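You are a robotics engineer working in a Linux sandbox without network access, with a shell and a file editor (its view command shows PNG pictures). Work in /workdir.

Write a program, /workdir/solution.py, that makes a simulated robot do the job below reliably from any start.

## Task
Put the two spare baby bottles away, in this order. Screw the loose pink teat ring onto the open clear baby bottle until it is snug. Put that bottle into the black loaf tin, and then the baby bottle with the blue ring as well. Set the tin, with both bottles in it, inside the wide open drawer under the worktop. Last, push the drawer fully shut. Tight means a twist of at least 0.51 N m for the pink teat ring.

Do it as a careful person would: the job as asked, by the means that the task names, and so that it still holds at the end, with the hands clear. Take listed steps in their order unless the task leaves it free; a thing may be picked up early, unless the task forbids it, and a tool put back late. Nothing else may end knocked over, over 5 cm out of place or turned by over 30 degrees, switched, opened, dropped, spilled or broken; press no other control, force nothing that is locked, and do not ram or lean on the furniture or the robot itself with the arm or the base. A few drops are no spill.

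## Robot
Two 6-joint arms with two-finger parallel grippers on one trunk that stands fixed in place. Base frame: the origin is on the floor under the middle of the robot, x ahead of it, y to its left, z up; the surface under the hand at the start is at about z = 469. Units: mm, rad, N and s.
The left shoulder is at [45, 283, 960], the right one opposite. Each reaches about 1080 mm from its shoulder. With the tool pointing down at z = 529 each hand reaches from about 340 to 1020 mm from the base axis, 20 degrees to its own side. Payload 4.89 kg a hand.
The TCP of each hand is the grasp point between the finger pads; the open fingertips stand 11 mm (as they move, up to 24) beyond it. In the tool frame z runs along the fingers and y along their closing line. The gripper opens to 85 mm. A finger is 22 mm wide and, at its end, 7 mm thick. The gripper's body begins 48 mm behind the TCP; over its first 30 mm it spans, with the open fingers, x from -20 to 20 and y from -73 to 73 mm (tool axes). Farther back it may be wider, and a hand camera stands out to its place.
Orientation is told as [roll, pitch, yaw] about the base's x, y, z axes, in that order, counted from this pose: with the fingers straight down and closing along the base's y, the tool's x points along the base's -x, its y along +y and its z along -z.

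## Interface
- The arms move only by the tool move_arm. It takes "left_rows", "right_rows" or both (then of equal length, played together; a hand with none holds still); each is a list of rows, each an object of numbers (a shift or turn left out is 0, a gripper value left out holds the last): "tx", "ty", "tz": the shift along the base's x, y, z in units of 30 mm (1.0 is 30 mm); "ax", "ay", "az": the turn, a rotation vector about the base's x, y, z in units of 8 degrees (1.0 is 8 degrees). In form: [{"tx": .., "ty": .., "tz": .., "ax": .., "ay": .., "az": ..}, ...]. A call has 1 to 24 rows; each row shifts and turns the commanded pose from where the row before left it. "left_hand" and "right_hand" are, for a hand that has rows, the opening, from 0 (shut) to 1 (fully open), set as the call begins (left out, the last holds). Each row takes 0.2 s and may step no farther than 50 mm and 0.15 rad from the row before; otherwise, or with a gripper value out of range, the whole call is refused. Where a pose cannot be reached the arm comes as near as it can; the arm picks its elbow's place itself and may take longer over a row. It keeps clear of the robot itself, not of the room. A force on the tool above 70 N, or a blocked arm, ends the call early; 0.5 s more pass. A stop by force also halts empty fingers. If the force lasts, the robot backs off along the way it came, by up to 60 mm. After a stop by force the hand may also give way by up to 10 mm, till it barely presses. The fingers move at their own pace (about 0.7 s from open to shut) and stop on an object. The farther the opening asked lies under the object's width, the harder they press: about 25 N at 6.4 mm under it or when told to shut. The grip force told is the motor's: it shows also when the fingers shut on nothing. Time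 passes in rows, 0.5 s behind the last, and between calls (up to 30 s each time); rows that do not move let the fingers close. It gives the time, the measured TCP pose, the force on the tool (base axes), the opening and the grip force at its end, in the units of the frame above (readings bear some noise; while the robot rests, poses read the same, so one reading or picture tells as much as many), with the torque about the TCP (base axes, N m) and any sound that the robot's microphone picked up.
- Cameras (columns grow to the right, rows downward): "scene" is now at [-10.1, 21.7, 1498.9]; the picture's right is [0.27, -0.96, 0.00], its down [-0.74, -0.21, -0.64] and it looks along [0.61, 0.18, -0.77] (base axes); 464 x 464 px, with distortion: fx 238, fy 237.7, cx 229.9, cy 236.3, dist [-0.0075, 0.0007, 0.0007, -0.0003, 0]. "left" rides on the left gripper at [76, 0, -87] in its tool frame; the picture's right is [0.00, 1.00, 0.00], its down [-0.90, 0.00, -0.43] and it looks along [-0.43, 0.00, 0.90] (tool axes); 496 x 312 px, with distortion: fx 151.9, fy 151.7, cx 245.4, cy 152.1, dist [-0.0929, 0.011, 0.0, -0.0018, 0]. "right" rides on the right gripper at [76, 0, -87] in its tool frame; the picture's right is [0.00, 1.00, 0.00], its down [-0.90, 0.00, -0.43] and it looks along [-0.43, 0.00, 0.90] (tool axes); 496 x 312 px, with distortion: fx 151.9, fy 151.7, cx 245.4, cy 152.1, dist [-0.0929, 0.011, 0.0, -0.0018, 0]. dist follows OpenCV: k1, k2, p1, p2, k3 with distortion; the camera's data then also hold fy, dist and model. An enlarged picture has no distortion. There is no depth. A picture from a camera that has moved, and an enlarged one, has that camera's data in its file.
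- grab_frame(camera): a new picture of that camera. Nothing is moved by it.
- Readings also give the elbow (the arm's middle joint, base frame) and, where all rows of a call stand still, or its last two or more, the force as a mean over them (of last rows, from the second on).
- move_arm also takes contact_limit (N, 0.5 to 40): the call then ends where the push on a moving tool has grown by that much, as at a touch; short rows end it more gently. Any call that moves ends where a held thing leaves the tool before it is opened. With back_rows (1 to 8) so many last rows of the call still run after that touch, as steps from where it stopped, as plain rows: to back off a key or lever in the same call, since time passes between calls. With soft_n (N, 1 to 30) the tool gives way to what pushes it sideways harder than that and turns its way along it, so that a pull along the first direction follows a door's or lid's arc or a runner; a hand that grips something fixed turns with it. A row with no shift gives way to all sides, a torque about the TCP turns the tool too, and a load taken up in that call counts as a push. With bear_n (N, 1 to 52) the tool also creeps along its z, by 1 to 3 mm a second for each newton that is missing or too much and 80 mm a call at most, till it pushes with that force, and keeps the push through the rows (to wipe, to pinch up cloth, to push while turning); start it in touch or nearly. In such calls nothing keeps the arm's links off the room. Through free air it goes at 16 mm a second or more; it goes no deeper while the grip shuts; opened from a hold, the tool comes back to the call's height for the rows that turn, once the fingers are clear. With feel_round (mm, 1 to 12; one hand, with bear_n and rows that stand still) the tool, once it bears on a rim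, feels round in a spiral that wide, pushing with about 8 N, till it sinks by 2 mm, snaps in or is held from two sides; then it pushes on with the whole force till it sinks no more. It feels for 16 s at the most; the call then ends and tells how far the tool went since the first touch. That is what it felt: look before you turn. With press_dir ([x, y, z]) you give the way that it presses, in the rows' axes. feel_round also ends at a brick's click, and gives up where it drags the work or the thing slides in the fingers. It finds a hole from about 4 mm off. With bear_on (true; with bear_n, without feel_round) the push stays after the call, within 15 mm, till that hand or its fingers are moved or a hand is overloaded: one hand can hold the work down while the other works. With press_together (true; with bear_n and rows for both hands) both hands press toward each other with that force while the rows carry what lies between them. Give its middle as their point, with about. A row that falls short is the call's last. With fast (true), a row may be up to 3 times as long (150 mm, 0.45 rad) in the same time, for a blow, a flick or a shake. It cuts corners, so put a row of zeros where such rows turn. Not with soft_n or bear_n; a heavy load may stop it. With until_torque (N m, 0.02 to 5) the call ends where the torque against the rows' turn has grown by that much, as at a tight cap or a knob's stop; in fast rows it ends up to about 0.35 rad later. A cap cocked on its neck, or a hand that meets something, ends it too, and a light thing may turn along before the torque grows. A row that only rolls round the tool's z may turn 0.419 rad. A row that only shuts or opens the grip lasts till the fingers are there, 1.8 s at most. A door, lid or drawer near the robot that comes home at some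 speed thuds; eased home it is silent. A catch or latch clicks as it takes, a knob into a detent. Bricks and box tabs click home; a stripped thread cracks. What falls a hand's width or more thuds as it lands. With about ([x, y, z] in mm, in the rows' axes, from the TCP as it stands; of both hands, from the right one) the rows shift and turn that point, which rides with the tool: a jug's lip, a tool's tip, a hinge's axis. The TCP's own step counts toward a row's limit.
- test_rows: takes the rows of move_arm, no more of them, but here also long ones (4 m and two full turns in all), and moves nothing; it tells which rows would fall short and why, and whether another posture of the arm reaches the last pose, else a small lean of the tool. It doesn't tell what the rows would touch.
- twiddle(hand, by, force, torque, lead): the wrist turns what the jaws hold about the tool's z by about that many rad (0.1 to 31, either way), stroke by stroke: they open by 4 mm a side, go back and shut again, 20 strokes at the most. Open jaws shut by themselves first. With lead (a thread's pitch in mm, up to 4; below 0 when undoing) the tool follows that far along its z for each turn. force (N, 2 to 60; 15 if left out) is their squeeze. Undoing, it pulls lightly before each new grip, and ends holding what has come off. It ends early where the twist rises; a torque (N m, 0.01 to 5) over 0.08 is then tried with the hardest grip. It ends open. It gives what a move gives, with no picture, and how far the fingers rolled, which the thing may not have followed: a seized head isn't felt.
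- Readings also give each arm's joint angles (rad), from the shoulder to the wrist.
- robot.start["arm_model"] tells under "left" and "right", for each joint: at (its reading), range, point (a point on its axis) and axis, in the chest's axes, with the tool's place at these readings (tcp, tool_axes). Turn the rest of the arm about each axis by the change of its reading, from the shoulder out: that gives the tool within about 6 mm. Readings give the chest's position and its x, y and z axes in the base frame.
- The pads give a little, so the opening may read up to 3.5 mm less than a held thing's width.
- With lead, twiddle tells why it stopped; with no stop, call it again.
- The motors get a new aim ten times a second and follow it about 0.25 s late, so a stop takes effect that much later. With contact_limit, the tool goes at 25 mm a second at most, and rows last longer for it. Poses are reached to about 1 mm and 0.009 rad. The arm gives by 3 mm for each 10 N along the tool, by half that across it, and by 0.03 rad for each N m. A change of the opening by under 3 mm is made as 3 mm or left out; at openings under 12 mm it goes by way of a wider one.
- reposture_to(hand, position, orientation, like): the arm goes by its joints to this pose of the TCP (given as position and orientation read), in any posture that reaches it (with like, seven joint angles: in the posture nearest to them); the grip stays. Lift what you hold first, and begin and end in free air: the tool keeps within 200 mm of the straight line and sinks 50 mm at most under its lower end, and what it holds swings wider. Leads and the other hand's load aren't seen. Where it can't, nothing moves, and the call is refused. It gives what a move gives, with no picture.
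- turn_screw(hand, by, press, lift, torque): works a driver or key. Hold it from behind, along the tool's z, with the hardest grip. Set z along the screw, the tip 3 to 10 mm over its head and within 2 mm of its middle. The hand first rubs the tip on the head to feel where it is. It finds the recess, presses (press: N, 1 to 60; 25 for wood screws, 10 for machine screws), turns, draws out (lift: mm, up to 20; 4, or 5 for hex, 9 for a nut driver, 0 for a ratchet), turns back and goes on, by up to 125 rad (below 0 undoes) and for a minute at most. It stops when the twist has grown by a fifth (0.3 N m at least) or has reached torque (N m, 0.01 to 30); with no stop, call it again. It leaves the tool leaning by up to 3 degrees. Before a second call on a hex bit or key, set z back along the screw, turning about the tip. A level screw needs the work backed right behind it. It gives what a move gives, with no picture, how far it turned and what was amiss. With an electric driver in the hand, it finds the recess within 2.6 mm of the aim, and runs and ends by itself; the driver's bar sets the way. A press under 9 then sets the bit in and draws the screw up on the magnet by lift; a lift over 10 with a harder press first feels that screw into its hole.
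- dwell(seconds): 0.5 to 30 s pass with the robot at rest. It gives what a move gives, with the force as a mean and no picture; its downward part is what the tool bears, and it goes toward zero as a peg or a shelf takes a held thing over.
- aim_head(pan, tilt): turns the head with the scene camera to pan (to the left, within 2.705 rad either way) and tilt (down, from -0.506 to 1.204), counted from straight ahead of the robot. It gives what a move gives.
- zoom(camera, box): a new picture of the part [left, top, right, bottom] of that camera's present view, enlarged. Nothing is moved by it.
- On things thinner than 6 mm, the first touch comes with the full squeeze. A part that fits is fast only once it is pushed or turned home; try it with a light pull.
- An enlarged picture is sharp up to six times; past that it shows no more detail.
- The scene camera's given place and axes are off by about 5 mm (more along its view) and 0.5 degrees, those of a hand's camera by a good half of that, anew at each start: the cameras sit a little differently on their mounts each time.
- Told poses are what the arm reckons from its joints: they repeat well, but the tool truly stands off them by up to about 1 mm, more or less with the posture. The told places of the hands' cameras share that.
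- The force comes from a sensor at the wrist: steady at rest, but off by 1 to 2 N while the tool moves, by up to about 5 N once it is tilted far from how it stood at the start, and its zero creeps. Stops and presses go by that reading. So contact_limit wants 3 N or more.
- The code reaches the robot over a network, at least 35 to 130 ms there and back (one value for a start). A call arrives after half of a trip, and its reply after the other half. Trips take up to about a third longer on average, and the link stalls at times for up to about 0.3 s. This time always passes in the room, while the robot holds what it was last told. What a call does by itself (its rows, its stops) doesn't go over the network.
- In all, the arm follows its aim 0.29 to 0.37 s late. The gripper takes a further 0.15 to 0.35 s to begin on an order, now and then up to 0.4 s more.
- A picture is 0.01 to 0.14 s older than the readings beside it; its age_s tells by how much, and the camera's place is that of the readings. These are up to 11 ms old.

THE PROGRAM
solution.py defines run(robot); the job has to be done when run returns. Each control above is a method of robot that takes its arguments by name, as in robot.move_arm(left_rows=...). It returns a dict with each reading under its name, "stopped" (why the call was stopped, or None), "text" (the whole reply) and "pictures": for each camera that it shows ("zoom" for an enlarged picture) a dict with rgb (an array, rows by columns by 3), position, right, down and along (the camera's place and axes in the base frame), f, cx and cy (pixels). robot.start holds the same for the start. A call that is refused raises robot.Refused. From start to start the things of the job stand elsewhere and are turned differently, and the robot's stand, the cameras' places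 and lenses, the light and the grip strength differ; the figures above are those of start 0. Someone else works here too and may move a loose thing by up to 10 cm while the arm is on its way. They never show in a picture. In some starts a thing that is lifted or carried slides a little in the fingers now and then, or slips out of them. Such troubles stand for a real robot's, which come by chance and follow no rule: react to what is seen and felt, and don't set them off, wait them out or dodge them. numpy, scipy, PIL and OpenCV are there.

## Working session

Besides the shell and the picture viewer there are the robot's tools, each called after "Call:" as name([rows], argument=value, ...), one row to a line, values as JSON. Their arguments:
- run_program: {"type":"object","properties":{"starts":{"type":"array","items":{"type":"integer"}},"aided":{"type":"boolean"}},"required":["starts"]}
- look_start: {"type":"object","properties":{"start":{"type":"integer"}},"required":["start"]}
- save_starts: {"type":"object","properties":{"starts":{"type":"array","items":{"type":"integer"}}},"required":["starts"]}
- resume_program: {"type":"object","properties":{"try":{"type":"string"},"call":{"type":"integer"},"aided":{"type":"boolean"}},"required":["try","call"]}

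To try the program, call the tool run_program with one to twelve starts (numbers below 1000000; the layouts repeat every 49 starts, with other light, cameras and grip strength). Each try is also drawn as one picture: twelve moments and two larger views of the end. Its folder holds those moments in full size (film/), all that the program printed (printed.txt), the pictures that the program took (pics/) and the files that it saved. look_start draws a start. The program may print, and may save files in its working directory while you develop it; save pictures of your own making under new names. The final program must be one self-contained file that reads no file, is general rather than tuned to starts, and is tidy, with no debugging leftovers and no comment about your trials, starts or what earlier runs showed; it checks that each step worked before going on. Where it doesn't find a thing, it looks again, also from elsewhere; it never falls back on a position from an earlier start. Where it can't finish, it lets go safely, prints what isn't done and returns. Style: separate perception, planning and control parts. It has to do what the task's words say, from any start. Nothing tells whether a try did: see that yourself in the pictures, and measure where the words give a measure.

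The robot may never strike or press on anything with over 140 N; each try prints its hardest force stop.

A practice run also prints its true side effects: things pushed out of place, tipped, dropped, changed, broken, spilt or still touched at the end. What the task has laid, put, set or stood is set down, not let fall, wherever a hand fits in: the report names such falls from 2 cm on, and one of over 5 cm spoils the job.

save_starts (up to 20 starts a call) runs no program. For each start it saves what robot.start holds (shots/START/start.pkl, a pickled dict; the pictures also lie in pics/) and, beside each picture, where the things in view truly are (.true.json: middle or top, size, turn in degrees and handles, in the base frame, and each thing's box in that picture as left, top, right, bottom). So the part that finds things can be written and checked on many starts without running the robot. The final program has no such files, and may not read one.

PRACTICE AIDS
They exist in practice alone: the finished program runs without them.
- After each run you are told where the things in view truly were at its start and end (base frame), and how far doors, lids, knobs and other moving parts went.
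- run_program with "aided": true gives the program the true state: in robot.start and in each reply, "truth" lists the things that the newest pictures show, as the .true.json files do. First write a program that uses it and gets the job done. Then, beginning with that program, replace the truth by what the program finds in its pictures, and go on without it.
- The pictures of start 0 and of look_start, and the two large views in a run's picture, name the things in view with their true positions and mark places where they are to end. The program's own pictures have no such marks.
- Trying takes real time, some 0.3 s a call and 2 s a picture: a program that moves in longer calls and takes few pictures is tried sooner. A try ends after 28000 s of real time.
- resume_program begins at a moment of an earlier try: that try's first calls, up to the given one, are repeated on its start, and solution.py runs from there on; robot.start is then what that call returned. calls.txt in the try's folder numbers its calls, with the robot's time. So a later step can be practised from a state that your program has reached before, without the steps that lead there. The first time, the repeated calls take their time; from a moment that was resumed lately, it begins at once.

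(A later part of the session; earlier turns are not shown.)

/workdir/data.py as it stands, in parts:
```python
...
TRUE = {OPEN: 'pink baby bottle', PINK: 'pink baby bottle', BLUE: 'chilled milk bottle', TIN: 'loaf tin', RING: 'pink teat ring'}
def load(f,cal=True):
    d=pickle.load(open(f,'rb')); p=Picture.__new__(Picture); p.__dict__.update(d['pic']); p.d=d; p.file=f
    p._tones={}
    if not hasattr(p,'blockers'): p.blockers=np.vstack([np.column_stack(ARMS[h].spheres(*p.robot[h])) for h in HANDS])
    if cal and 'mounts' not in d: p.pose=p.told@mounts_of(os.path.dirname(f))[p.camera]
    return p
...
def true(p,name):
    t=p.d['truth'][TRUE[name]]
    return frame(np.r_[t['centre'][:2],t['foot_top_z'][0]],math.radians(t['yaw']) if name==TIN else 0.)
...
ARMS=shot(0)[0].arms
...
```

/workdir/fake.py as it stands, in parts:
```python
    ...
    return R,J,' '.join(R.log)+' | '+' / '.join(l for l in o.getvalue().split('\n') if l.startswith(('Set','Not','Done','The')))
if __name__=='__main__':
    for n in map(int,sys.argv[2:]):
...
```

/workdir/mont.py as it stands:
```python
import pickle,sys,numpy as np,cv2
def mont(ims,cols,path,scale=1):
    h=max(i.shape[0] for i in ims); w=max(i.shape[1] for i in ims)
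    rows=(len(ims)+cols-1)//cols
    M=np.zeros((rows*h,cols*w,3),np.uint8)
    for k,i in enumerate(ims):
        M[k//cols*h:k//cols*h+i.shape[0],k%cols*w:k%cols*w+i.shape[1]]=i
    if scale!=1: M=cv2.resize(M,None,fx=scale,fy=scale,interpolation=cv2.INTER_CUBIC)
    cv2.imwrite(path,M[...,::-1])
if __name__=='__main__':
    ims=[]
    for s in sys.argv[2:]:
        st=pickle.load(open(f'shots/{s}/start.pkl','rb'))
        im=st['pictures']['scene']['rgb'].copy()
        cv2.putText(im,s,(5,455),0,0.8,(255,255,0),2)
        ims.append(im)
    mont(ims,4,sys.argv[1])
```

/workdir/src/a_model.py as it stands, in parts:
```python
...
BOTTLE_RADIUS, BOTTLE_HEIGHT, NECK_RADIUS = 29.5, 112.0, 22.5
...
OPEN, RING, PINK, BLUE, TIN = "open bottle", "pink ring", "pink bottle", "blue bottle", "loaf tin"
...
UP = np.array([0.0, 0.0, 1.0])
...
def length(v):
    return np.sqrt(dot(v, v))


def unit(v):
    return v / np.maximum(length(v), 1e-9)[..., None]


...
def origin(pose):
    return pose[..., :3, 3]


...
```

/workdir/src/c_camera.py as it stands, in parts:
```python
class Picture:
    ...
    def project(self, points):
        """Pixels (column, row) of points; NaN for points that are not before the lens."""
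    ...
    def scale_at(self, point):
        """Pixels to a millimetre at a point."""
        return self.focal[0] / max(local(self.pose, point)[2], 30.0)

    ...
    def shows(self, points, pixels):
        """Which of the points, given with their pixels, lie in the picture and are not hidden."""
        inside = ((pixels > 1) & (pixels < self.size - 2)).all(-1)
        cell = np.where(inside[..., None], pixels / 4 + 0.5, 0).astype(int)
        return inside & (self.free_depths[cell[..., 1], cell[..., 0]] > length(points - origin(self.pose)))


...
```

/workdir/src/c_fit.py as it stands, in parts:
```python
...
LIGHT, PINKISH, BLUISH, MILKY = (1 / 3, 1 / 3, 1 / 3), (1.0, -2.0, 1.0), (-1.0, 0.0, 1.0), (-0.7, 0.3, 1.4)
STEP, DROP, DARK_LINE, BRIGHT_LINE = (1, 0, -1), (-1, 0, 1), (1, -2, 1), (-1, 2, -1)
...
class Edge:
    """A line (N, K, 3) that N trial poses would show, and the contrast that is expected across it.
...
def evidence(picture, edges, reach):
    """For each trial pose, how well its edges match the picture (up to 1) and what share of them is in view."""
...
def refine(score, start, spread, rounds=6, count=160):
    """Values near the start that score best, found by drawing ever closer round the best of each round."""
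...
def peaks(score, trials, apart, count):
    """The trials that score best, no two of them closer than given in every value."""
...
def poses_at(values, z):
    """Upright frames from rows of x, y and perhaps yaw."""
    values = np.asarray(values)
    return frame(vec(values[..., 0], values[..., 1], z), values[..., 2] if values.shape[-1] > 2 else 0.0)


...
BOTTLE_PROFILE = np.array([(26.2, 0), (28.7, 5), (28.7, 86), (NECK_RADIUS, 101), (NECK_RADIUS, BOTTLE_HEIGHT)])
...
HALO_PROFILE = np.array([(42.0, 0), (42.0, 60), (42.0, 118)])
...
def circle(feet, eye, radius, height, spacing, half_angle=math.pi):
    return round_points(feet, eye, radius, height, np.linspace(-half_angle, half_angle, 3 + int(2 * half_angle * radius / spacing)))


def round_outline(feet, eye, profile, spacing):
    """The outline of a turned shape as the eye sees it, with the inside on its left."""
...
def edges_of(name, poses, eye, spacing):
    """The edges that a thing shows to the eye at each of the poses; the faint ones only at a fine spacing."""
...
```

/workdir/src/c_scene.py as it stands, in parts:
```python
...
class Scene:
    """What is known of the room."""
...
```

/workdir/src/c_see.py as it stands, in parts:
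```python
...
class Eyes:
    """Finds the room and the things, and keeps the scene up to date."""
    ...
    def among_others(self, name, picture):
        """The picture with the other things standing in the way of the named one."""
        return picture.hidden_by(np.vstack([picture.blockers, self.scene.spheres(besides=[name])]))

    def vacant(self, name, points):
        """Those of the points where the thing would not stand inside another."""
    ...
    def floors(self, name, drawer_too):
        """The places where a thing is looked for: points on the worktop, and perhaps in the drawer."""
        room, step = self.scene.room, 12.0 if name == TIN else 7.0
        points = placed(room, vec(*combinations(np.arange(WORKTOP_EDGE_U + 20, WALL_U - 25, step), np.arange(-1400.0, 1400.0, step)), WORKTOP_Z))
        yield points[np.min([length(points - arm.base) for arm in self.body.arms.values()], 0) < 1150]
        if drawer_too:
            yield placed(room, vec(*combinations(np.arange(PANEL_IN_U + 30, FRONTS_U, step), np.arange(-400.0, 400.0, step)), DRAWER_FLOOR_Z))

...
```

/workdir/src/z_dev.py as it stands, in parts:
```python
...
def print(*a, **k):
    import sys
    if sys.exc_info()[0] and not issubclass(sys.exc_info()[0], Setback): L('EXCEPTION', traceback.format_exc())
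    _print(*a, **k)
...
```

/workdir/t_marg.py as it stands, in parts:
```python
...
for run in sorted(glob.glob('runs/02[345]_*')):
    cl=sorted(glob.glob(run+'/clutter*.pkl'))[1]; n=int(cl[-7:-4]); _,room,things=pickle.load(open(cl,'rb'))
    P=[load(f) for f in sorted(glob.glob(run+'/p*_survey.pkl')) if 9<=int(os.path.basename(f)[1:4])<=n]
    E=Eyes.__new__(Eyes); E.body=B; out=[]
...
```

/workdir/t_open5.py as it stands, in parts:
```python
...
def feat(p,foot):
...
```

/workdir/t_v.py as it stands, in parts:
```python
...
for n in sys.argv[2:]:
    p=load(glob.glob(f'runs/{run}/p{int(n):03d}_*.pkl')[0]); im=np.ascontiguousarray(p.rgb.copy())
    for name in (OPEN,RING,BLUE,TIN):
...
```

View /workdir/view/a.png

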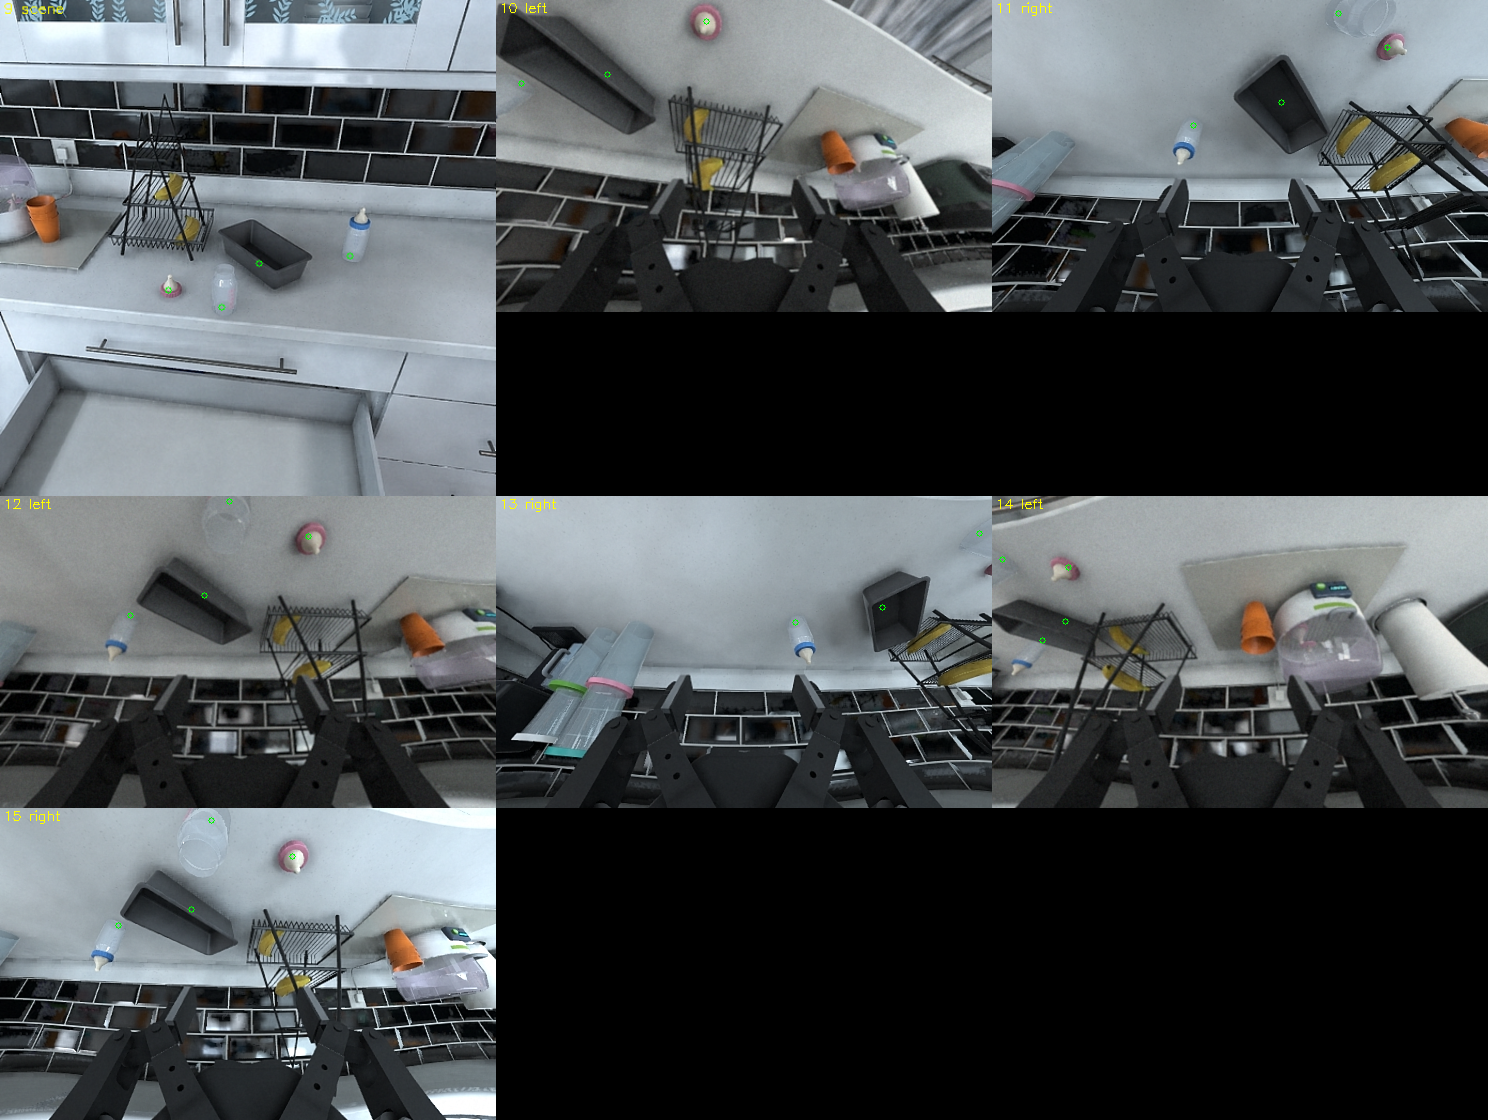

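```bash
cd /workdir; cat > t_342.py <<'E'
from data import *
run=sys.argv[1]
for n in sys.argv[2:]:
    p=load(glob.glob(f'runs/{run}/p{int(n):03d}_*.pkl')[0]); T=true(p,OPEN)
    eye=origin(p.pose); mid=origin(T)+60*UP
    def E(v): 
        poses=poses_at(v,910.); return edges_of(OPEN,poses,eye,6.0)+[Edge(round_outline(origin(poses),eye,HALO_PROFILE,6.0),LIGHT,STEP,0.2,-0.4,either_way=True)]
    r=max(1.4,2.5*p.scale_at(mid))
    best=refine(lambda v: evidence(p,E(v)[:3],r)[0],origin(T)[:2],(3,3),3,100)
    for v in (origin(T)[:2],best):
        e=E(v[None]); out=[]
        for k in e[:3]: m,s=evidence(p,[k],r); out.append(m[0]/max(s[0],.01))
        a=evidence(p,e[:3],r); b=evidence(p,e,r)
        print(n,p.camera,'reach %.1f'%r,'blue/pink/light',np.round(out,2),'seen %.2f'%a[1][0],'q %.2f'%(a[0][0]/max(a[1][0],.3)),'with halo %.2f'%(b[0][0]/max(a[1][0],.3)),(v-origin(T)[:2]).round())
E
OMP_NUM_THREADS=1 python3 t_342.py 026_start342 9 10 11 12 13 14 15; cat src/c_camera.py; cat /tmp/marg.txt
```

```text
9 scene reach 1.4 blue/pink/light [0.14 0.26 0.25] seen 1.00 q 0.20 with halo 0.09 [0. 0.]
9 scene reach 1.4 blue/pink/light [0.38 0.2  0.48] seen 1.00 q 0.35 with halo 0.26 [ 5. -6.]
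10 left reach 2.7 blue/pink/light [0. 0. 0.] seen 0.00 q 0.00 with halo -0.09 [0. 0.]
10 left reach 2.7 blue/pink/light [-0.07  0.06  0.09] seen 0.03 q 0.00 with halo -0.09 [ 2. -4.]
11 right reach 1.8 blue/pink/light [ 0.42 -0.04 -0.19] seen 0.66 q 0.13 with halo 0.08 [0. 0.]
11 right reach 1.8 blue/pink/light [ 0.44  0.08 -0.22] seen 0.64 q 0.17 with halo 0.12 [-2. -0.]
12 left reach 2.1 blue/pink/light [0.34 0.03 0.21] seen 0.75 q 0.21 with halo 0.17 [0. 0.]
12 left reach 2.1 blue/pink/light [0.34 0.04 0.2 ] seen 0.76 q 0.21 with halo 0.17 [1. 0.]
13 right reach 1.7 blue/pink/light [ 0.53  0.12 -0.3 ] seen 0.33 q 0.20 with halo 0.14 [0. 0.]
13 right reach 1.7 blue/pink/light [ 0.54  0.11 -0.27] seen 0.33 q 0.21 with halo 0.15 [0. 1.]
14 left reach 1.5 blue/pink/light [ 0.47 -0.08 -0.19] seen 0.35 q 0.14 with halo 0.09 [0. 0.]
14 left reach 1.5 blue/pink/light [ 0.55 -0.03  0.02] seen 0.32 q 0.24 with halo 0.19 [-1. -7.]
15 right reach 2.0 blue/pink/light [0.38 0.05 0.13] seen 0.82 q 0.22 with halo 0.14 [0. 0.]
15 right reach 2.0 blue/pink/light [0.43 0.08 0.29] seen 0.79 q 0.29 with halo 0.21 [-3. -2.]
class Picture:
    """One picture with its camera's pose (x right, y down, z along the view) and lens."""

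    def __init__(self, camera, data, mount, blockers):
        self.camera, self.rgb, self.blockers = camera, np.asarray(data["rgb"]), blockers
        self.told = from_axes(np.array(data["position"]), unit(np.array(data["right"])), unit(np.array(data["along"])))
        self.pose = self.told @ mount
        self.focal = np.array([data["f"], data.get("fy", data["f"])], float)
        self.centre = np.array([data["cx"], data["cy"]], float)
        self.dist = np.zeros(5) if data.get("dist") is None else np.array(data["dist"], float)
        self.size = np.array(self.rgb.shape[1::-1])
        self._tones = {}

    def project(self, points):
        """Pixels (column, row) of points; NaN for points that are not before the lens."""
        seen = local(self.pose, points)
        with np.errstate(invalid="ignore", divide="ignore"):
            flat = seen[..., :2] / seen[..., 2:]
        squared = dot(flat, flat)
        flat = np.where(((seen[..., 2] > 5) & (squared < 9))[..., None], flat, np.nan)
        if self.dist.any():
            k1, k2, p1, p2, _ = self.dist
            x, y = flat[..., 0], flat[..., 1]
            flat = (flat * (1 + k1 * squared + k2 * squared ** 2)[..., None]
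                    + np.stack([2 * p1 * x * y + p2 * (squared + 2 * x * x), p1 * (squared + 2 * y * y) + 2 * p2 * x * y], -1))
        return self.centre + self.focal * flat

    def rays(self, pixels):
        """Unit directions of the lines of sight through pixels."""
        lens = np.array([[self.focal[0], 0, self.centre[0]], [0, self.focal[1], self.centre[1]], [0, 0, 1]])
        flat = cv2.undistortPointsIter(np.reshape(pixels, (-1, 1, 2)).astype(float), lens, self.dist, None, None,
                                       (cv2.TERM_CRITERIA_COUNT, 20, 0)).reshape(np.shape(pixels))
        return unit(vec(flat[..., 0], flat[..., 1], 1.0)) @ self.pose[:3, :3].T

    def scale_at(self, point):
        """Pixels to a millimetre at a point."""
        return self.focal[0] / max(local(self.pose, point)[2], 30.0)

    def tone(self, weights, blur):
        """A weighted sum of the colours' logarithms; its differences do not depend on light or colour cast."""
        key = (weights, round(blur, 1))
        if key not in self._tones:
            smooth = cv2.GaussianBlur(self.rgb.astype(np.float32), (0, 0), key[1])
            self._tones[key] = np.log(smooth + 10.0) @ np.float32(weights)
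        return self._tones[key]

    def depths(self, spheres):
        """For every fourth pixel, how far the view is free of the spheres."""
        rays = self.rays(np.stack(np.meshgrid(*(np.arange(0, n + 4, 4) for n in self.size)), -1))
        toward, radii = spheres[:, :3] - origin(self.pose), spheres[:, 3] * 1.2
        ahead = rays @ toward.T
        hit = (dot(toward, toward) - ahead ** 2 < radii ** 2) & (ahead > 0) & (length(toward) > radii + 12)
        return np.where(hit, ahead, np.inf).min(-1, initial=np.inf)

    def free_depths(self):
        return self.depths(self.blockers)

    def hidden_by(self, spheres):
        """The same picture with other spheres standing in the way."""
        twin = copy.copy(self)
        twin.blockers, twin.free_depths = spheres, self.depths(spheres)
        return twin

    def shows(self, points, pixels):
        """Which of the points, given with their pixels, lie in the picture and are not hidden."""
        inside = ((pixels > 1) & (pixels < self.size - 2)).all(-1)
        cell = np.where(inside[..., None], pixels / 4 + 0.5, 0).astype(int)
        return inside & (self.free_depths[cell[..., 1], cell[..., 0]] > length(points - origin(self.pose)))


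class Cameras:
    """Takes pictures, and keeps what has been learnt of how the cameras sit on their mounts."""

    def __init__(self, body):
        self.body = body
        self.mounts = {camera: np.eye(4) for camera in ("scene",) + HANDS}
        self.first = [self._picture(camera, data) for camera, data in body.robot.start["pictures"].items()]
        self.plain = {picture.camera: picture for picture in self.first}
        self.in_tool = {hand: np.linalg.inv(body.pose(hand)) @ self.plain[hand].told for hand in HANDS}

    def _picture(self, camera, data):
        return Picture(camera, data, self.mounts[camera], np.vstack([self.body.spheres(hand) for hand in HANDS]))

    def remount(self, camera, mount):
        self.mounts[camera] = mount
        for picture in self.first:
            picture.pose = picture.told @ self.mounts[picture.camera]

    def whole(self, camera):
        self.plain[camera] = self._picture(camera, self.body.call("grab_frame", camera=camera)["pictures"][camera])
        return self.plain[camera]

    def aim_head(self, target):
        """Turn the head toward a point and take a whole picture."""
        sight = target - origin(self.plain["scene"].pose)
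        tilt = math.atan2(-sight[2], length(sight[:2]))
        self.body.call("aim_head", pan=math.atan2(sight[1], sight[0]), tilt=float(np.clip(tilt, -0.5, 1.2)))
        return self.whole("scene")

    def close_up(self, camera, points):
        """An enlarged picture of the part of a camera's view that holds the points, or None."""
        view = copy.copy(self.plain[camera])
        if camera in HANDS:
            view.told = self.body.pose(camera) @ self.in_tool[camera]
        view.pose = view.told @ self.mounts[camera]
        pixels = view.project(points)
        pixels = np.clip(pixels[np.isfinite(pixels[:, 0])], 0, view.size)
        if len(pixels) == 0 or np.ptp(pixels, axis=0).min() < 3:
            return None
        half = view.size / 2 * np.clip((np.ptp(pixels, axis=0) / view.size).max(), 1 / 6, 0.8)
        middle = np.clip((pixels.min(0) + pixels.max(0)) / 2, half, view.size - 1 - half)
        reply = self.body.call("zoom", camera=camera, box=[int(edge) for edge in np.r_[middle - half, middle + half]])
        return self._picture(camera, reply["pictures"]["zoom"])


023_start120 3 blue true q0.53 s1.9 P0.75 false q0.19 s3.0 P0.11 at [431  50] | open true q0.34 s3.0 P0.72 false q0.16 s0.8 P0.05 at [470 984]
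023_start134 3 blue true q0.50 s3.0 P1.04 false q0.18 s2.3 P0.06 at [577 222] | open true q0.26 s3.0 P0.49 false q0.20 s1.8 P0.18 at [370 492]
023_start150 3 blue true q0.55 s2.3 P0.91 false q0.20 s2.3 P0.10 at [577 210] | open true q0.20 s3.0 P0.31 false q0.18 s1.0 P0.08 at [374 523]
023_start153 5 blue true q0.60 s1.0 P0.45 false q0.00 s0.0 P-0.00 at [  164 -1399] | open true q0.29 s4.7 P0.89 false q0.01 s0.3 P-0.02 at [ 305 -956]
023_start164 3 blue true q0.62 s2.0 P0.95 false q0.36 s1.0 P0.21 at [291 534] | open true q0.30 s2.6 P0.52 false q0.12 s2.0 P0.04 at [373 500]
023_start168 3 blue true q0.61 s2.0 P0.91 false q0.22 s1.0 P0.07 at [317 515] | open true q0.43 s3.0 P0.98 false q0.21 s1.0 P0.11 at [425 602]
023_start181 3 blue true q0.51 s2.3 P0.82 false q0.29 s0.4 P0.05 at [302 545] | open true q0.25 s3.0 P0.44 false q0.16 s1.0 P0.06 at [379 518]
023_start184 3 blue true q0.54 s2.8 P1.09 false q0.19 s3.0 P0.11 at [513 140] | open true q0.45 s2.9 P1.03 false q0.12 s1.0 P0.02 at [432 628]
023_start187 3 blue true q0.53 s3.0 P1.13 false q0.27 s2.0 P0.25 at [489 154] | open true q0.30 s3.0 P0.60 false q-0.40 s1.0 P-0.50 at [401 474]
023_start192 3 blue true q0.48 s2.5 P0.82 false q0.21 s2.0 P0.12 at [482 282] | open true q0.40 s3.0 P0.90 false q0.10 s1.0 P0.00 at [431 627]
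024_start204 3 blue true q0.56 s1.1 P0.45 false q0.16 s3.0 P0.03 at [269 570] | open true q0.47 s3.0 P1.10 false q0.10 s3.0 P-0.01 at [391 517]
024_start205 3 blue true q0.58 s2.7 P1.15 false q0.16 s3.0 P0.04 at [518 200] | open true q0.34 s3.0 P0.72 false q0.19 s1.0 P0.09 at [358 479]
024_start206 3 blue true q0.55 s2.0 P0.79 false q0.33 s0.5 P0.10 at [298 511] | open true q0.46 s3.0 P1.08 false q0.13 s1.0 P0.03 at [425 625]
024_start207 3 blue true q0.56 s3.0 P1.23 false q0.31 s0.4 P0.06 at [297 483] | open true q0.31 s3.0 P0.62 false q0.14 s1.0 P0.04 at [376 536]
024_start209 3 blue true q0.57 s2.6 P1.11 false q0.21 s1.0 P0.06 at [521 582] | open true q0.24 s3.0 P0.42 false q0.17 s1.0 P0.07 at [375 522]
024_start210 3 blue true q0.51 s3.0 P1.07 false q0.19 s1.0 P0.04 at [321 406] | open true q0.40 s3.0 P0.88 false q0.29 s0.8 P0.16 at [418 611]
024_start211 3 blue true q0.52 s3.0 P1.11 false q0.21 s1.0 P0.06 at [511 566] | open true q0.43 s3.0 P0.99 false q0.18 s1.0 P0.08 at [376 516]
024_start212 3 blue true q0.58 s2.0 P0.87 false q0.19 s2.5 P0.10 at [572 216] | open true q0.28 s3.0 P0.54 false q0.23 s0.7 P0.09 at [237 514]
024_start215 3 blue true q0.50 s3.0 P1.04 false q0.41 s0.4 P0.10 at [444 588] | open true q0.23 s2.5 P0.31 false q0.20 s0.5 P0.05 at [401 591]
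024_start216 3 blue true q0.54 s3.0 P1.18 false q0.19 s2.5 P0.09 at [501 209] | open true q0.24 s3.0 P0.41 false q0.59 s0.4 P0.22 at [416 620]
024_start220 3 blue true q0.59 s2.0 P0.88 false q0.17 s2.5 P0.06 at [578 206] | open true q0.44 s3.0 P1.02 false q0.10 s1.0 P0.00 at [344 453]
024_start221 3 blue true q0.50 s2.2 P0.75 false q0.22 s1.5 P0.10 at [495 565] | open true q0.27 s1.8 P0.30 false q0.22 s1.5 P0.18 at [379 510]
025_start271 3 blue true q0.56 s2.0 P0.83 false q0.20 s2.0 P0.09 at [270 568] | open true q0.50 s3.0 P1.21 false q0.11 s3.0 P0.03 at [379 508]
025_start272 3 blue true q0.52 s3.0 P1.10 false q0.22 s1.0 P0.07 at [316 504] | open true q0.36 s3.0 P0.79 false q0.22 s1.0 P0.12 at [420 617]
025_start273 3 blue true q0.58 s2.0 P0.85 false q0.18 s1.9 P0.05 at [498 549] | open true q0.35 s3.0 P0.75 false q-0.49 s2.3 P-1.38 at [407 470]
025_start274 3 blue true q0.63 s1.9 P0.89 false q0.18 s3.0 P0.08 at [594 192] | open true q0.27 s1.6 P0.29 false q0.19 s1.0 P0.09 at [354 468]
025_start275 3 blue true q0.54 s3.0 P1.17 false q0.23 s1.5 P0.11 at [515 556] | open true q0.37 s3.0 P0.82 false q0.25 s1.4 P0.22 at [384 513]
025_start276 3 blue true q0.53 s3.0 P1.15 false q0.18 s1.0 P0.03 at [338 557] | open true q0.27 s3.0 P0.51 false q-0.13 s1.2 P-0.26 at [394 512]
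025_start278 3 blue true q0.50 s3.0 P1.04 false q0.17 s3.0 P0.05 at [512 205] | open true q0.21 s3.0 P0.34 false q0.12 s1.0 P0.02 at [375 526]
025_start283 7 blue true q0.54 s6.4 P2.46 false q0.00 s0.0 P-0.00 at [  164 -1399] | open true q0.16 s6.8 P0.43 false q0.09 s2.1 P-0.03 at [348 825]
025_start284 3 blue true q0.60 s2.8 P1.25 false q0.29 s0.4 P0.06 at [303 566] | open true q0.30 s3.0 P0.60 false q0.13 s0.8 P0.02 at [235 457]
025_start286 3 blue true q0.50 s2.8 P1.00 false q0.16 s3.0 P0.03 at [491 163] | open true q0.36 s3.0 P0.78 false q0.11 s3.0 P0.02 at [375 518]
025_start287 5 blue true q0.53 s4.2 P1.61 false q0.21 s4.5 P0.26 at [566 212] | open true q0.17 s3.8 P0.28 false q0.09 s2.0 P-0.02 at [343 448]
025_start288 3 blue true q0.58 s2.5 P1.09 false q0.22 s1.0 P0.07 at [517 566] | open true q0.34 s3.0 P0.71 false q0.20 s1.0 P0.10 at [383 516]
```

```bash
cd /workdir; cat src/e_ctrl.py
```

```text
# ======================================================================================
# Control
# ======================================================================================

ROW_SHIFT, ROW_TURN, MOST_ROWS = 30.0, math.radians(8.0), 24
TOOL_AT_ZERO = np.diag([-1.0, 1.0, -1.0])

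# Paces: the most that one row may shift and turn.
QUICK, LOADED, CAREFUL, FEELING, CREEP = (44.0, 0.14), (26.0, 0.08), (12.0, 0.06), (4.5, 0.04), (1.5, 0.02)
ROLLING = (5.0, 0.36)
TOUCH_N, BUMP_N = 4.0, 18.0


def touch_limit(name):
    """The rise in force which tells that a thing has been set down."""
    return TOUCH_N + (WEIGHT_OF_TIN if name == TIN else 0.0)


def row_batches(poses, pace):
    """Lists of rows, one for each call, that pass along the poses and ease in and out."""
    effort = np.maximum(length(np.diff(origin(poses), axis=0)) / pace[0], length(turn_between(poses[:-1], poses[1:])) / pace[1])
    done = np.r_[0.0, np.cumsum(effort + 1e-6)]
    calls = math.ceil(done[-1] / (MOST_ROWS - 3))
    count = math.ceil(done[-1] / calls) + 2
    share = np.minimum(np.minimum(np.arange(1, count + 1), np.arange(count, 0, -1)), 3.0)
    marks = np.minimum(np.r_[0.0, np.cumsum(np.tile(share, calls))] * done[-1] / (share.sum() * calls), done[-1])
    shifts = np.diff([np.interp(marks, done, axis) for axis in origin(poses).T]).T
    rotations = Slerp(done, Rotation.from_matrix(poses[:, :3, :3]))(marks)
    steps = np.c_[shifts / ROW_SHIFT, (rotations[1:] * rotations[:-1].inv()).as_rotvec() / ROW_TURN]
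    rows = [dict(zip(("tx", "ty", "tz", "ax", "ay", "az"), step)) for step in steps.tolist()]
    return [rows[start:start + count] for start in range(0, len(rows), count)]


class Body:
    """The robot's newest readings, and its plain moves."""

    def __init__(self, robot):
        self.robot, self.reading = robot, robot.start
        self.clicks = 0
        chest = np.array(robot.start["chest position"])
        self.arms = {hand: Arm(robot.start["arm_model"][hand], chest) for hand in HANDS}

    def call(self, control, **arguments):
        try:
            reply = getattr(self.robot, control)(**arguments)
        except self.robot.Refused as refusal:
            raise Setback(f"{control} was refused: {refusal}") from refusal
        if "left_position" in reply:
            self.reading = reply
        self.clicks += "click" in reply["text"]
        return reply

    def pose(self, hand):
        pose = frame(np.array(self.reading[f"{hand}_position"]))
        pose[:3, :3] = Rotation.from_euler("xyz", self.reading[f"{hand}_orientation"]).as_matrix() @ TOOL_AT_ZERO
        return pose

    def joints(self, hand):
        return np.array(self.reading[f"{hand}_joint angles"])[REAL_JOINTS]

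    def opening(self, hand):
        return self.reading[f"{hand}_opening"]

    def spheres(self, hand):
        return np.column_stack(self.arms[hand].spheres(self.joints(hand), self.opening(hand)))

    def force(self, hand):
        return np.array(self.reading[f"{hand}_wrist_force"])

    def play(self, hand, rows, opening=None, **options):
        if opening is not None:
            options[f"{hand}_hand"] = min(opening / FULL_OPENING, 1.0)
        return self.call("move_arm", **{f"{hand}_rows": rows}, **options)

    def stay(self, hand, rows=1, **options):
        return self.play(hand, [{"tx": 0.0}] * rows, **options)

    def follow(self, hand, poses, pace=QUICK, **options):
        """Move the tool through the poses; returns whether a touch that was asked for ended it."""
        poses = np.concatenate([self.pose(hand)[None], np.reshape(poses, (-1, 4, 4))])
        for rows in row_batches(poses, pace):
            stopped = self.play(hand, rows + [{"tx": 0.0}], **options)["stopped"]
            if stopped and "contact_limit" in options and "as much as was asked" in stopped:
                return True
            if stopped:
                raise Setback(stopped)
        if length(origin(self.pose(hand)) - origin(poses[-1])) > 15:
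            raise Setback(f"the {hand} hand did not get where it was sent")
        return False

    def settle(self, hand, pose):
        """Take out what is left between the tool and a pose that it has nearly reached."""
        self.stay(hand, 2)
        now = self.pose(hand)
        if length(origin(now) - origin(pose)) > 0.4 or length(turn_between(now, pose)) > 0.006:
            self.follow(hand, pose, CAREFUL)

    def feel(self, hand, shift, pace=CREEP, limit=TOUCH_N):
        """Shift the tool until it touches something; returns whether it did."""
        return self.follow(hand, shifted(self.pose(hand), shift), pace, contact_limit=limit)


class Handler:
    """Looks for things, takes them, carries them and sets them down, checking each step."""

    def __init__(self, body, eyes):
        self.body, self.eyes, self.scene = body, eyes, eyes.scene
        self.planner = Planner(self.scene, body)
        self.holds = {}        # for a hand that has lifted something, the tool's pose in that thing's frame

    # ---- empty hands

    def travel(self, hand, goals, opening=None):
        """Bring an empty hand to the first of the goals that it has a way to."""
        self.withdraw(hand)
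        for goal in goals:
            if (way := self.planner.free_way(hand, goal)) is not None:
                self.body.follow(hand, way, opening=opening)
                return
        raise Setback(f"the {hand} arm has no clear way")

    def withdraw(self, hand):
        """Back out and rise above everything on the worktop."""
        if self.body.pose(hand)[2, 3] < HOVER_Z - 20:
            way = self.planner.way_up(hand)
            self.body.follow(hand, way[:2], CAREFUL)
            self.body.follow(hand, way[2:])

    def rest(self, hand):
        poses = self.planner.rest_poses(hand)
        if not any(length(origin(pose) - origin(self.body.pose(hand))) < 10 for pose in poses):
            self.travel(hand, poses, FULL_OPENING)

    def look_at(self, hand, target, distance=420.0, dip=math.radians(60.0)):
        """Bring a hand's camera to face the target; returns whether that could be done."""
        poses = self.planner.look_poses(hand, target, distance, dip)
        if poses:
            self.travel(hand, poses, FULL_OPENING)
        return bool(poses)

    # ---- taking

    def take(self, hand, name, grip, space_now, jaws=None):
        """Close in on a thing, looking again on the way since it may have been moved, and grip it."""
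        body, things = self.body, self.scene.things
        wide, width = jaws or JAWS[name]
        way = space_now().approaches(grip[None])[0][0]
        self.travel(hand, way[:1], wide)
        for start, end, look, leeway in ((1, 4, self.eyes.inspect, 35), (4, 5, self.eyes.inspect, 35), (5, 6, self.eyes.glimpse, 1)):
            expected = things[name]
            look(name, hand)
            way = things[name] @ np.linalg.inv(expected) @ way
            if length(origin(things[name]) - origin(expected)) > leeway or space_now().along(way[None, start:])[0] < -4:
                raise Setback(f"the {name} is not where it was")
            if start == 1:
                body.follow(hand, way[start:end], LOADED)
            elif body.follow(hand, way[start:end], CAREFUL, contact_limit=BUMP_N):
                self.scene.doubted.add(name)
                raise Setback(f"the hand met something on its way to the {name}")
        body.settle(hand, way[-1])
        body.stay(hand, opening=0.0)
        body.stay(hand, 2)
        if not self.grips(hand, width):
            self.scene.doubted.add(name)
            raise Setback(f"the fingers closed to {body.opening(hand):.0f} mm, not on the {name}")
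        self.scene.held[hand] = name
        if name != TIN:
            things[name] = shifted(things[name], (origin(body.pose(hand)) - origin(way[-1])) * [1, 1, 0])

    def grips(self, hand, width):
        return abs(self.body.opening(hand) - width) < 6.0

    # ---- carrying

    def bring(self, name, places):
        """Move a thing to the best of the places that places() gives; returns False if no hand can."""
        try:
            if (choice := self.planner.choose_grip(name, places)) is None:
                return False
            hand, grip = choice
            self.take(hand, name, grip, lambda: self.planner.taking_space(hand, name))
            self.set_down(hand, self.carry(hand, places))
            self.let_go(hand)
            return True
        finally:
            self.planner.slack = 0.0

    def move_load(self, hand, poses, pace, **options):
        """Follow poses with a thing in the hand, and keep the scene up to date."""
        scene, name = self.scene, self.scene.held[hand]
        hold = self.holds.setdefault(hand, np.linalg.inv(scene.things[name]) @ self.body.pose(hand))
        try:
            return self.body.follow(hand, poses, pace, **options)
        finally:
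            scene.move(name, self.body.pose(hand) @ np.linalg.inv(hold))
            if not self.grips(hand, JAWS[name][1]):
                del self.holds[hand], scene.held[hand]
                for part in scene.with_contents(name):
                    del scene.things[part]
                raise Setback(f"the {name} slipped out of the fingers")

    def carry(self, hand, places):
        """Carry the gripped thing to above one of the places, and return that place."""
        name = self.scene.held[hand]
        self.eyes.watch()
        for _ in range(3):
            goals, costs = places()
            plan = self.planner.carry(hand, name, self.body.pose(hand), goals, costs) if len(goals) else None
            if plan is None:
                break
            goal, way = plan
            self.move_load(hand, way[:1], CAREFUL)
            self.move_load(hand, way[1:], LOADED)
            if name == TIN or not self.scene.over_tin(goal):
                return goal
            expected = self.scene.things[TIN]
            self.eyes.inspect(TIN, hand)
            shift = origin(self.scene.things[TIN] @ np.linalg.inv(expected) @ goal) - origin(goal)
            if length(shift) < 20:
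                self.move_load(hand, shifted(self.body.pose(hand), shift), CAREFUL)
                return shifted(goal, shift)
        raise Setback(f"there is no way to carry the {name}")

    def set_down(self, hand, goal):
        """Lower the thing in the hand until it stands."""
        name = self.scene.held[hand]

        def height():
            return self.scene.things[name][2, 3] - goal[2, 3]

        def lower(to, pace, **options):
            return height() > to and self.move_load(hand, shifted(self.body.pose(hand), (to - height()) * UP), pace, **options)

        limit = touch_limit(name)
        lower(LIFT_OVER_TIN - 10 if name != TIN else 60.0, LOADED)
        if not (lower(8.0, FEELING, contact_limit=limit) or lower(-14.0, CREEP, contact_limit=limit)):
            raise Setback(f"the {name} met nothing to stand on")
        if height() > (50 if name == TIN else 22):
            self.move_load(hand, shifted(self.body.pose(hand), 30 * UP), CAREFUL)
            raise Setback(f"the {name} met something on its way down")
        pose = self.scene.things[name]
        self.scene.move(name, frame(origin(pose) - height() * UP, yaw_of(pose)))
        del self.holds[hand]

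    def open_up(self, hand):
        """Open the fingers far enough to leave what they grip."""
        self.scene.held.pop(hand, None)
        self.holds.pop(hand, None)
        if self.body.reading[f"{hand}_finger_force"] > 5 and self.body.opening(hand) > 3:
            self.body.stay(hand, opening=max(self.body.opening(hand) + 23, JAWS[TIN][0]))
            self.body.stay(hand, 2)

    def let_go(self, hand):
        """Open the hand, draw it back and see that the thing stands where it was left."""
        name = self.scene.held[hand]
        self.open_up(hand)
        way = self.planner.way_up(hand)
        self.body.follow(hand, way[:2], CAREFUL)
        try:
            self.eyes.inspect(name, hand)
        finally:
            self.body.follow(hand, way[2:])

    def put_aside(self, hand):
        """Set a lifted thing down at a free place, or failing that right where it is."""
        name = self.scene.held[hand]
        try:
            self.set_down(hand, self.carry(hand, lambda: self.planner.spare_places(name, hand)))
        except Setback:
            if hand in self.holds:
                self.scene.doubted.update(self.scene.with_contents(name))
                self.move_load(hand, shifted(self.body.pose(hand), (DRAWER_FLOOR_Z - 20 - self.scene.things[name][2, 3]) * UP),
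                               FEELING, contact_limit=touch_limit(name))

    def free_hands(self):
        """Set down whatever is carried, open both hands and draw them in."""
        for hand in list(self.holds):
            self.put_aside(hand)
        for hand in sorted(HANDS, key=lambda hand: -self.body.pose(hand)[2, 3]):
            self.open_up(hand)
            self.rest(hand)
```

```bash
cd /workdir; ls runs | awk -F_ '{print $1}' | uniq -c | tail -14; cat > t_feat.py <<'E'
from data import *
import multiprocessing as mp
class B: arms=ARMS
def survey(run):
    cl=sorted(glob.glob(run+'/clutter*.pkl'))[1]; n=int(cl[-7:-4]); _,room,things=pickle.load(open(cl,'rb'))
    P=[load(f) for f in sorted(glob.glob(run+'/p*_survey.pkl')) if 9<=int(os.path.basename(f)[1:4])<=n]
    E=Eyes.__new__(Eyes); E.body=B; E.scene=Scene(room,None,{k:v for k,v in things.items() if k!=OPEN})
    if TRUE[OPEN] in P[-1].d['truth']: T=origin(true(P[-1],OPEN))
    else: T=origin(things[OPEN])
    return E,[E.among_others(OPEN,p) for p in P],E.vacant(OPEN,next(E.floors(OPEN,False))),T,room
def contrasts(picture,points,tone,pattern,reach):
    pixels = picture.project(points).astype(np.float32)
    steps, middles = np.diff(pixels, axis=1), (pixels[:, 1:] + pixels[:, :-1]) / 2
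    mid = (points[:, 1:] + points[:, :-1]) / 2
    shown = picture.shows(mid, middles)
    left = np.nan_to_num(steps[..., ::-1] * np.float32([reach, -reach]) / (length(steps)[..., None] + 1e-6))
    tone, middles = picture.tone(tone, 0.5 * reach), np.nan_to_num(middles)
    c = sum(w * cv2.remap(tone, middles + s * left, None, cv2.INTER_LINEAR, borderMode=cv2.BORDER_REPLICATE) for s, w in zip((1, 0, -1), pattern) if w)
    spans = length(np.cross(np.diff(points, axis=1), unit(mid - origin(picture.pose))))
    return c, spans*shown/spans.sum(1,keepdims=True)
soft=lambda c,u: c/(np.abs(c)+u)
sq=lambda c,u: c*c/(c*c+u*u)
NAMES=[]
def feats(p,v):
    feet=origin(poses_at(v,910.)); eye=origin(p.pose); r=max(1.4,2.5*p.scale_at(feet.mean(0)+60*UP)); F={}
    out=round_outline(feet,eye,BOTTLE_PROFILE,6.0); rim=circle(feet,eye,NECK_RADIUS-.5,BOTTLE_HEIGHT,6.0); halo=round_outline(feet,eye,HALO_PROFILE,6.0)
    inner=round_outline(feet,eye,np.array([(14.,10),(14.,50),(14.,100)]),6.0)
    for n,t,u in (('blue',BLUISH,.02),('pink',PINKISH,.015),('light',LIGHT,.05),('milky',MILKY,.06)):
        c,w=contrasts(p,out,t,STEP,r); F[n]=(w*soft(c,u)).sum(1); F[n+'_big']=(w*sq(c,u*6)).sum(1); F[n+'_abs']=(w*np.abs(soft(c,u))).sum(1)
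    F['seen']=w.sum(1)
    c,w=contrasts(p,out,LIGHT,BRIGHT_LINE,r); F['outline_bright']=(w*soft(c,.05)).sum(1)
    c,w=contrasts(p,rim,LIGHT,BRIGHT_LINE,max(1.2,r*.6)); F['rim']=(w*soft(c,.05)).sum(1); F['rim_big']=(w*sq(c,.4)).sum(1)
    c,w=contrasts(p,halo,LIGHT,STEP,r); F['halo']=(w*np.abs(soft(c,.2))).sum(1); F['halo_sq']=(w*sq(c,.2)).sum(1); F['halo_sq1']=(w*sq(c,.08)).sum(1)
    c,w=contrasts(p,halo,BLUISH,STEP,r); F['halo_blue']=(w*sq(c,.06)).sum(1)
    c,w=contrasts(p,inner,LIGHT,STEP,r); F['inner']=(w*sq(c,.15)).sum(1)
    c,w=contrasts(p,inner,BLUISH,STEP,r); F['inner_blue']=(w*sq(c,.06)).sum(1)
    return F
def job(run):
    try: E,views,pts,T,room=survey(run)
    except Exception as e: return None
    mid=np.r_[pts[:,:2].mean(0),970]
    def score(reach,spacing,halo):
        def f(v):
            poses=poses_at(v,910.); t=0
            for p in views:
                e=edges_of(OPEN,poses,origin(p.pose),spacing)
                if halo: e.append(Edge(round_outline(origin(poses),origin(p.pose),HALO_PROFILE,spacing),LIGHT,STEP,.2,-halo,either_way=True))
                m,s=evidence(p,e,max(1.4,reach*p.scale_at(mid))); t=t+m-(.1 if halo else .15)*s
            return t
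        return f
    C=[refine(score(3.,8.,0),T[:2],(3,3),3,100)]
    for halo in (0,.4):
        C+=[refine(score(3.,8.,halo),c,(5,5),3,60) for c in peaks(score(5.,13.,halo),pts[length(pts-T)>60,:2],25,8)]
    C=np.array(C); C=C[np.r_[True,length(C[1:]-T[:2])>45]]
    return run,C,T,room,[(p.camera,feats(p,C)) for p in views]
if __name__=='__main__':
    with mp.Pool(2) as pool: R=[r for r in pool.map(job,sorted(glob.glob('runs/02[0-9]_*')+glob.glob('runs/019_*')),1) if r]
    pickle.dump(R,open('/tmp/feat.pkl','wb')); print(len(R))
E
time OMP_NUM_THREADS=1 python3 t_feat.py
```

```text
      1 013
      1 014
      2 015
     12 016
      1 017
      1 018
     10 019
      1 020
      1 021
      1 022
     10 023
     12 024
     12 025
     12 026
56
real	1m53.081s
user	3m39.995s
sys	0m1.727s
```

```bash
cd /workdir; cat > t_lr.py <<'E'
import pickle,numpy as np,sys
from scipy.optimize import minimize
R=pickle.load(open('/tmp/feat.pkl','rb'))
keys=list(R[0][4][0][1])
X=[{k:sum(f[k] for c,f in r[4][:3]) for k in keys} for r in R]
pos={k:np.array([x[k][0] for x in X]) for k in keys}; neg={k:np.concatenate([x[k][1:] for x in X]) for k in keys}
for k in keys: print(f'{k:15s} pos',np.percentile(pos[k]/np.maximum(pos["seen"],.3),[0,10,50,90,100]).round(2),' neg',np.percentile(neg[k]/np.maximum(neg["seen"],.3),[0,10,50,90,100]).round(2))
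def report(w,name):
    p=sum(v*pos[k] for k,v in w.items()); n=sum(v*neg[k] for k,v in w.items())
    print(name,{k:round(float(v),2) for k,v in w.items()},'\n   pos low',np.sort(p)[:7].round(2),'med',np.median(p).round(2),'neg high',np.sort(n)[::-1][:7].round(2))
report(dict(blue=.45,pink=.3,light=.25,halo=-.4,seen=-.1),'now')
def fit(ks):
    P=np.array([pos[k] for k in ks]).T; N=np.array([neg[k] for k in ks]).T
    def loss(w): return np.logaddexp(0,-(P@w[:-1]+w[-1])).sum()*3+np.logaddexp(0,N@w[:-1]+w[-1]).sum()+.02*(w[:-1]**2).sum()
    r=minimize(loss,np.zeros(len(ks)+1)); s=sum(v for k,v in zip(ks,r.x) if v>0 and k!='seen')
    return r.fun,{k:v/s for k,v in zip(ks,r.x)},-r.x[-1]/s
ks=['seen','blue']
for _ in range(6):
    l,k=min((fit(ks+[k])[0],k) for k in keys if k not in ks); ks.append(k); l,w,b=fit(ks); report(w,f'loss {l:.1f} thr {b:.2f}')
E
OMP_NUM_THREADS=1 python3 t_lr.py
```

```text
blue            pos [0.16 0.24 0.43 0.55 0.62]  neg [-0.01  0.13  0.29  0.42  0.76]
blue_big        pos [0.01 0.02 0.04 0.09 0.14]  neg [0.   0.01 0.2  0.32 0.61]
blue_abs        pos [0.29 0.34 0.49 0.57 0.63]  neg [0.   0.2  0.45 0.54 0.78]
pink            pos [0.09 0.16 0.25 0.38 0.44]  neg [-0.27  0.    0.21  0.37  0.68]
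pink_big        pos [0.01 0.01 0.04 0.08 0.11]  neg [0.   0.01 0.14 0.22 0.46]
pink_abs        pos [0.26 0.32 0.39 0.45 0.52]  neg [0.   0.25 0.45 0.55 0.71]
light           pos [-0.07  0.23  0.56  0.74  0.78]  neg [-0.18  0.03  0.23  0.36  0.76]
light_big       pos [0.05 0.07 0.19 0.31 0.39]  neg [0.   0.01 0.1  0.25 0.46]
light_abs       pos [0.4  0.47 0.64 0.75 0.8 ]  neg [0.   0.24 0.45 0.61 0.81]
milky           pos [0.08 0.31 0.58 0.74 0.78]  neg [-0.12  0.13  0.31  0.43  0.87]
milky_big       pos [0.04 0.07 0.19 0.27 0.34]  neg [0.   0.01 0.21 0.3  0.62]
milky_abs       pos [0.39 0.47 0.64 0.75 0.79]  neg [0.   0.24 0.5  0.62 0.87]
seen            pos [1. 1. 1. 1. 1.]  neg [0. 1. 1. 1. 1.]
outline_bright  pos [-0.25 -0.17 -0.06  0.07  0.2 ]  neg [-0.41 -0.1   0.    0.11  0.41]
rim             pos [-0.32 -0.12  0.07  0.36  0.53]  neg [-0.34 -0.07  0.    0.16  0.52]
rim_big         pos [0.   0.01 0.02 0.07 0.11]  neg [0.   0.   0.01 0.09 0.42]
halo            pos [0.04 0.07 0.12 0.17 0.23]  neg [0.   0.06 0.22 0.35 0.57]
halo_sq         pos [0.   0.02 0.06 0.11 0.18]  neg [0.   0.01 0.15 0.3  0.61]
halo_sq1        pos [0.02 0.06 0.14 0.23 0.32]  neg [0.   0.06 0.32 0.54 0.79]
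halo_blue       pos [0.   0.01 0.02 0.07 0.1 ]  neg [0.   0.02 0.17 0.28 0.43]
inner           pos [0.03 0.06 0.09 0.17 0.27]  neg [0.   0.   0.15 0.35 0.69]
inner_blue      pos [0.   0.01 0.02 0.06 0.11]  neg [0.   0.   0.14 0.34 0.5 ]
now {'blue': 0.45, 'pink': 0.3, 'light': 0.25, 'halo': -0.4, 'seen': -0.1} 
   pos low [0.04 0.12 0.24 0.26 0.29 0.3  0.35] med 0.68 neg high [0.38 0.38 0.31 0.31 0.29 0.29 0.29]
loss 50.1 thr 0.92 {'seen': 0.28, 'blue': 1.0, 'halo_blue': -3.2} 
   pos low [0.41 0.72 0.8  1.   1.06 1.07 1.19] med 1.76 neg high [1.13 0.97 0.96 0.85 0.82 0.8  0.8 ]
loss 37.5 thr 0.34 {'seen': -0.19, 'blue': 0.57, 'halo_blue': -1.22, 'light_abs': 0.43} 
   pos low [0.13 0.19 0.38 0.51 0.52 0.53 0.53] med 0.79 neg high [0.38 0.31 0.3  0.28 0.27 0.24 0.21]
loss 33.3 thr 0.32 {'seen': -0.18, 'blue': 0.46, 'halo_blue': -0.94, 'light_abs': 0.54, 'inner': -0.49} 
   pos low [0.13 0.22 0.41 0.47 0.49 0.51 0.51] med 0.76 neg high [0.33 0.32 0.28 0.25 0.23 0.21 0.2 ]
loss 30.5 thr 0.36 {'seen': -0.16, 'blue': 0.44, 'halo_blue': -1.01, 'light_abs': 0.56, 'inner': -0.66, 'outline_bright': -0.34} 
   pos low [0.17 0.25 0.51 0.53 0.59 0.6  0.62] med 0.83 neg high [0.36 0.29 0.28 0.25 0.23 0.22 0.22]
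loss 27.6 thr 0.31 {'seen': -0.17, 'blue': 0.51, 'halo_blue': -0.66, 'light_abs': 0.49, 'inner': -0.47, 'outline_bright': -0.37, 'blue_big': -0.54} 
   pos low [0.16 0.22 0.46 0.48 0.5  0.52 0.55] med 0.76 neg high [0.31 0.24 0.22 0.21 0.2  0.19 0.18]
loss 25.5 thr 0.28 {'seen': -0.11, 'blue': 0.46, 'halo_blue': -0.53, 'light_abs': 0.28, 'inner': -0.46, 'outline_bright': -0.34, 'blue_big': -0.48, 'pink': 0.26} 
   pos low [0.19 0.24 0.4  0.42 0.44 0.45 0.51] med 0.71 neg high [0.32 0.25 0.22 0.19 0.17 0.15 0.14]
```

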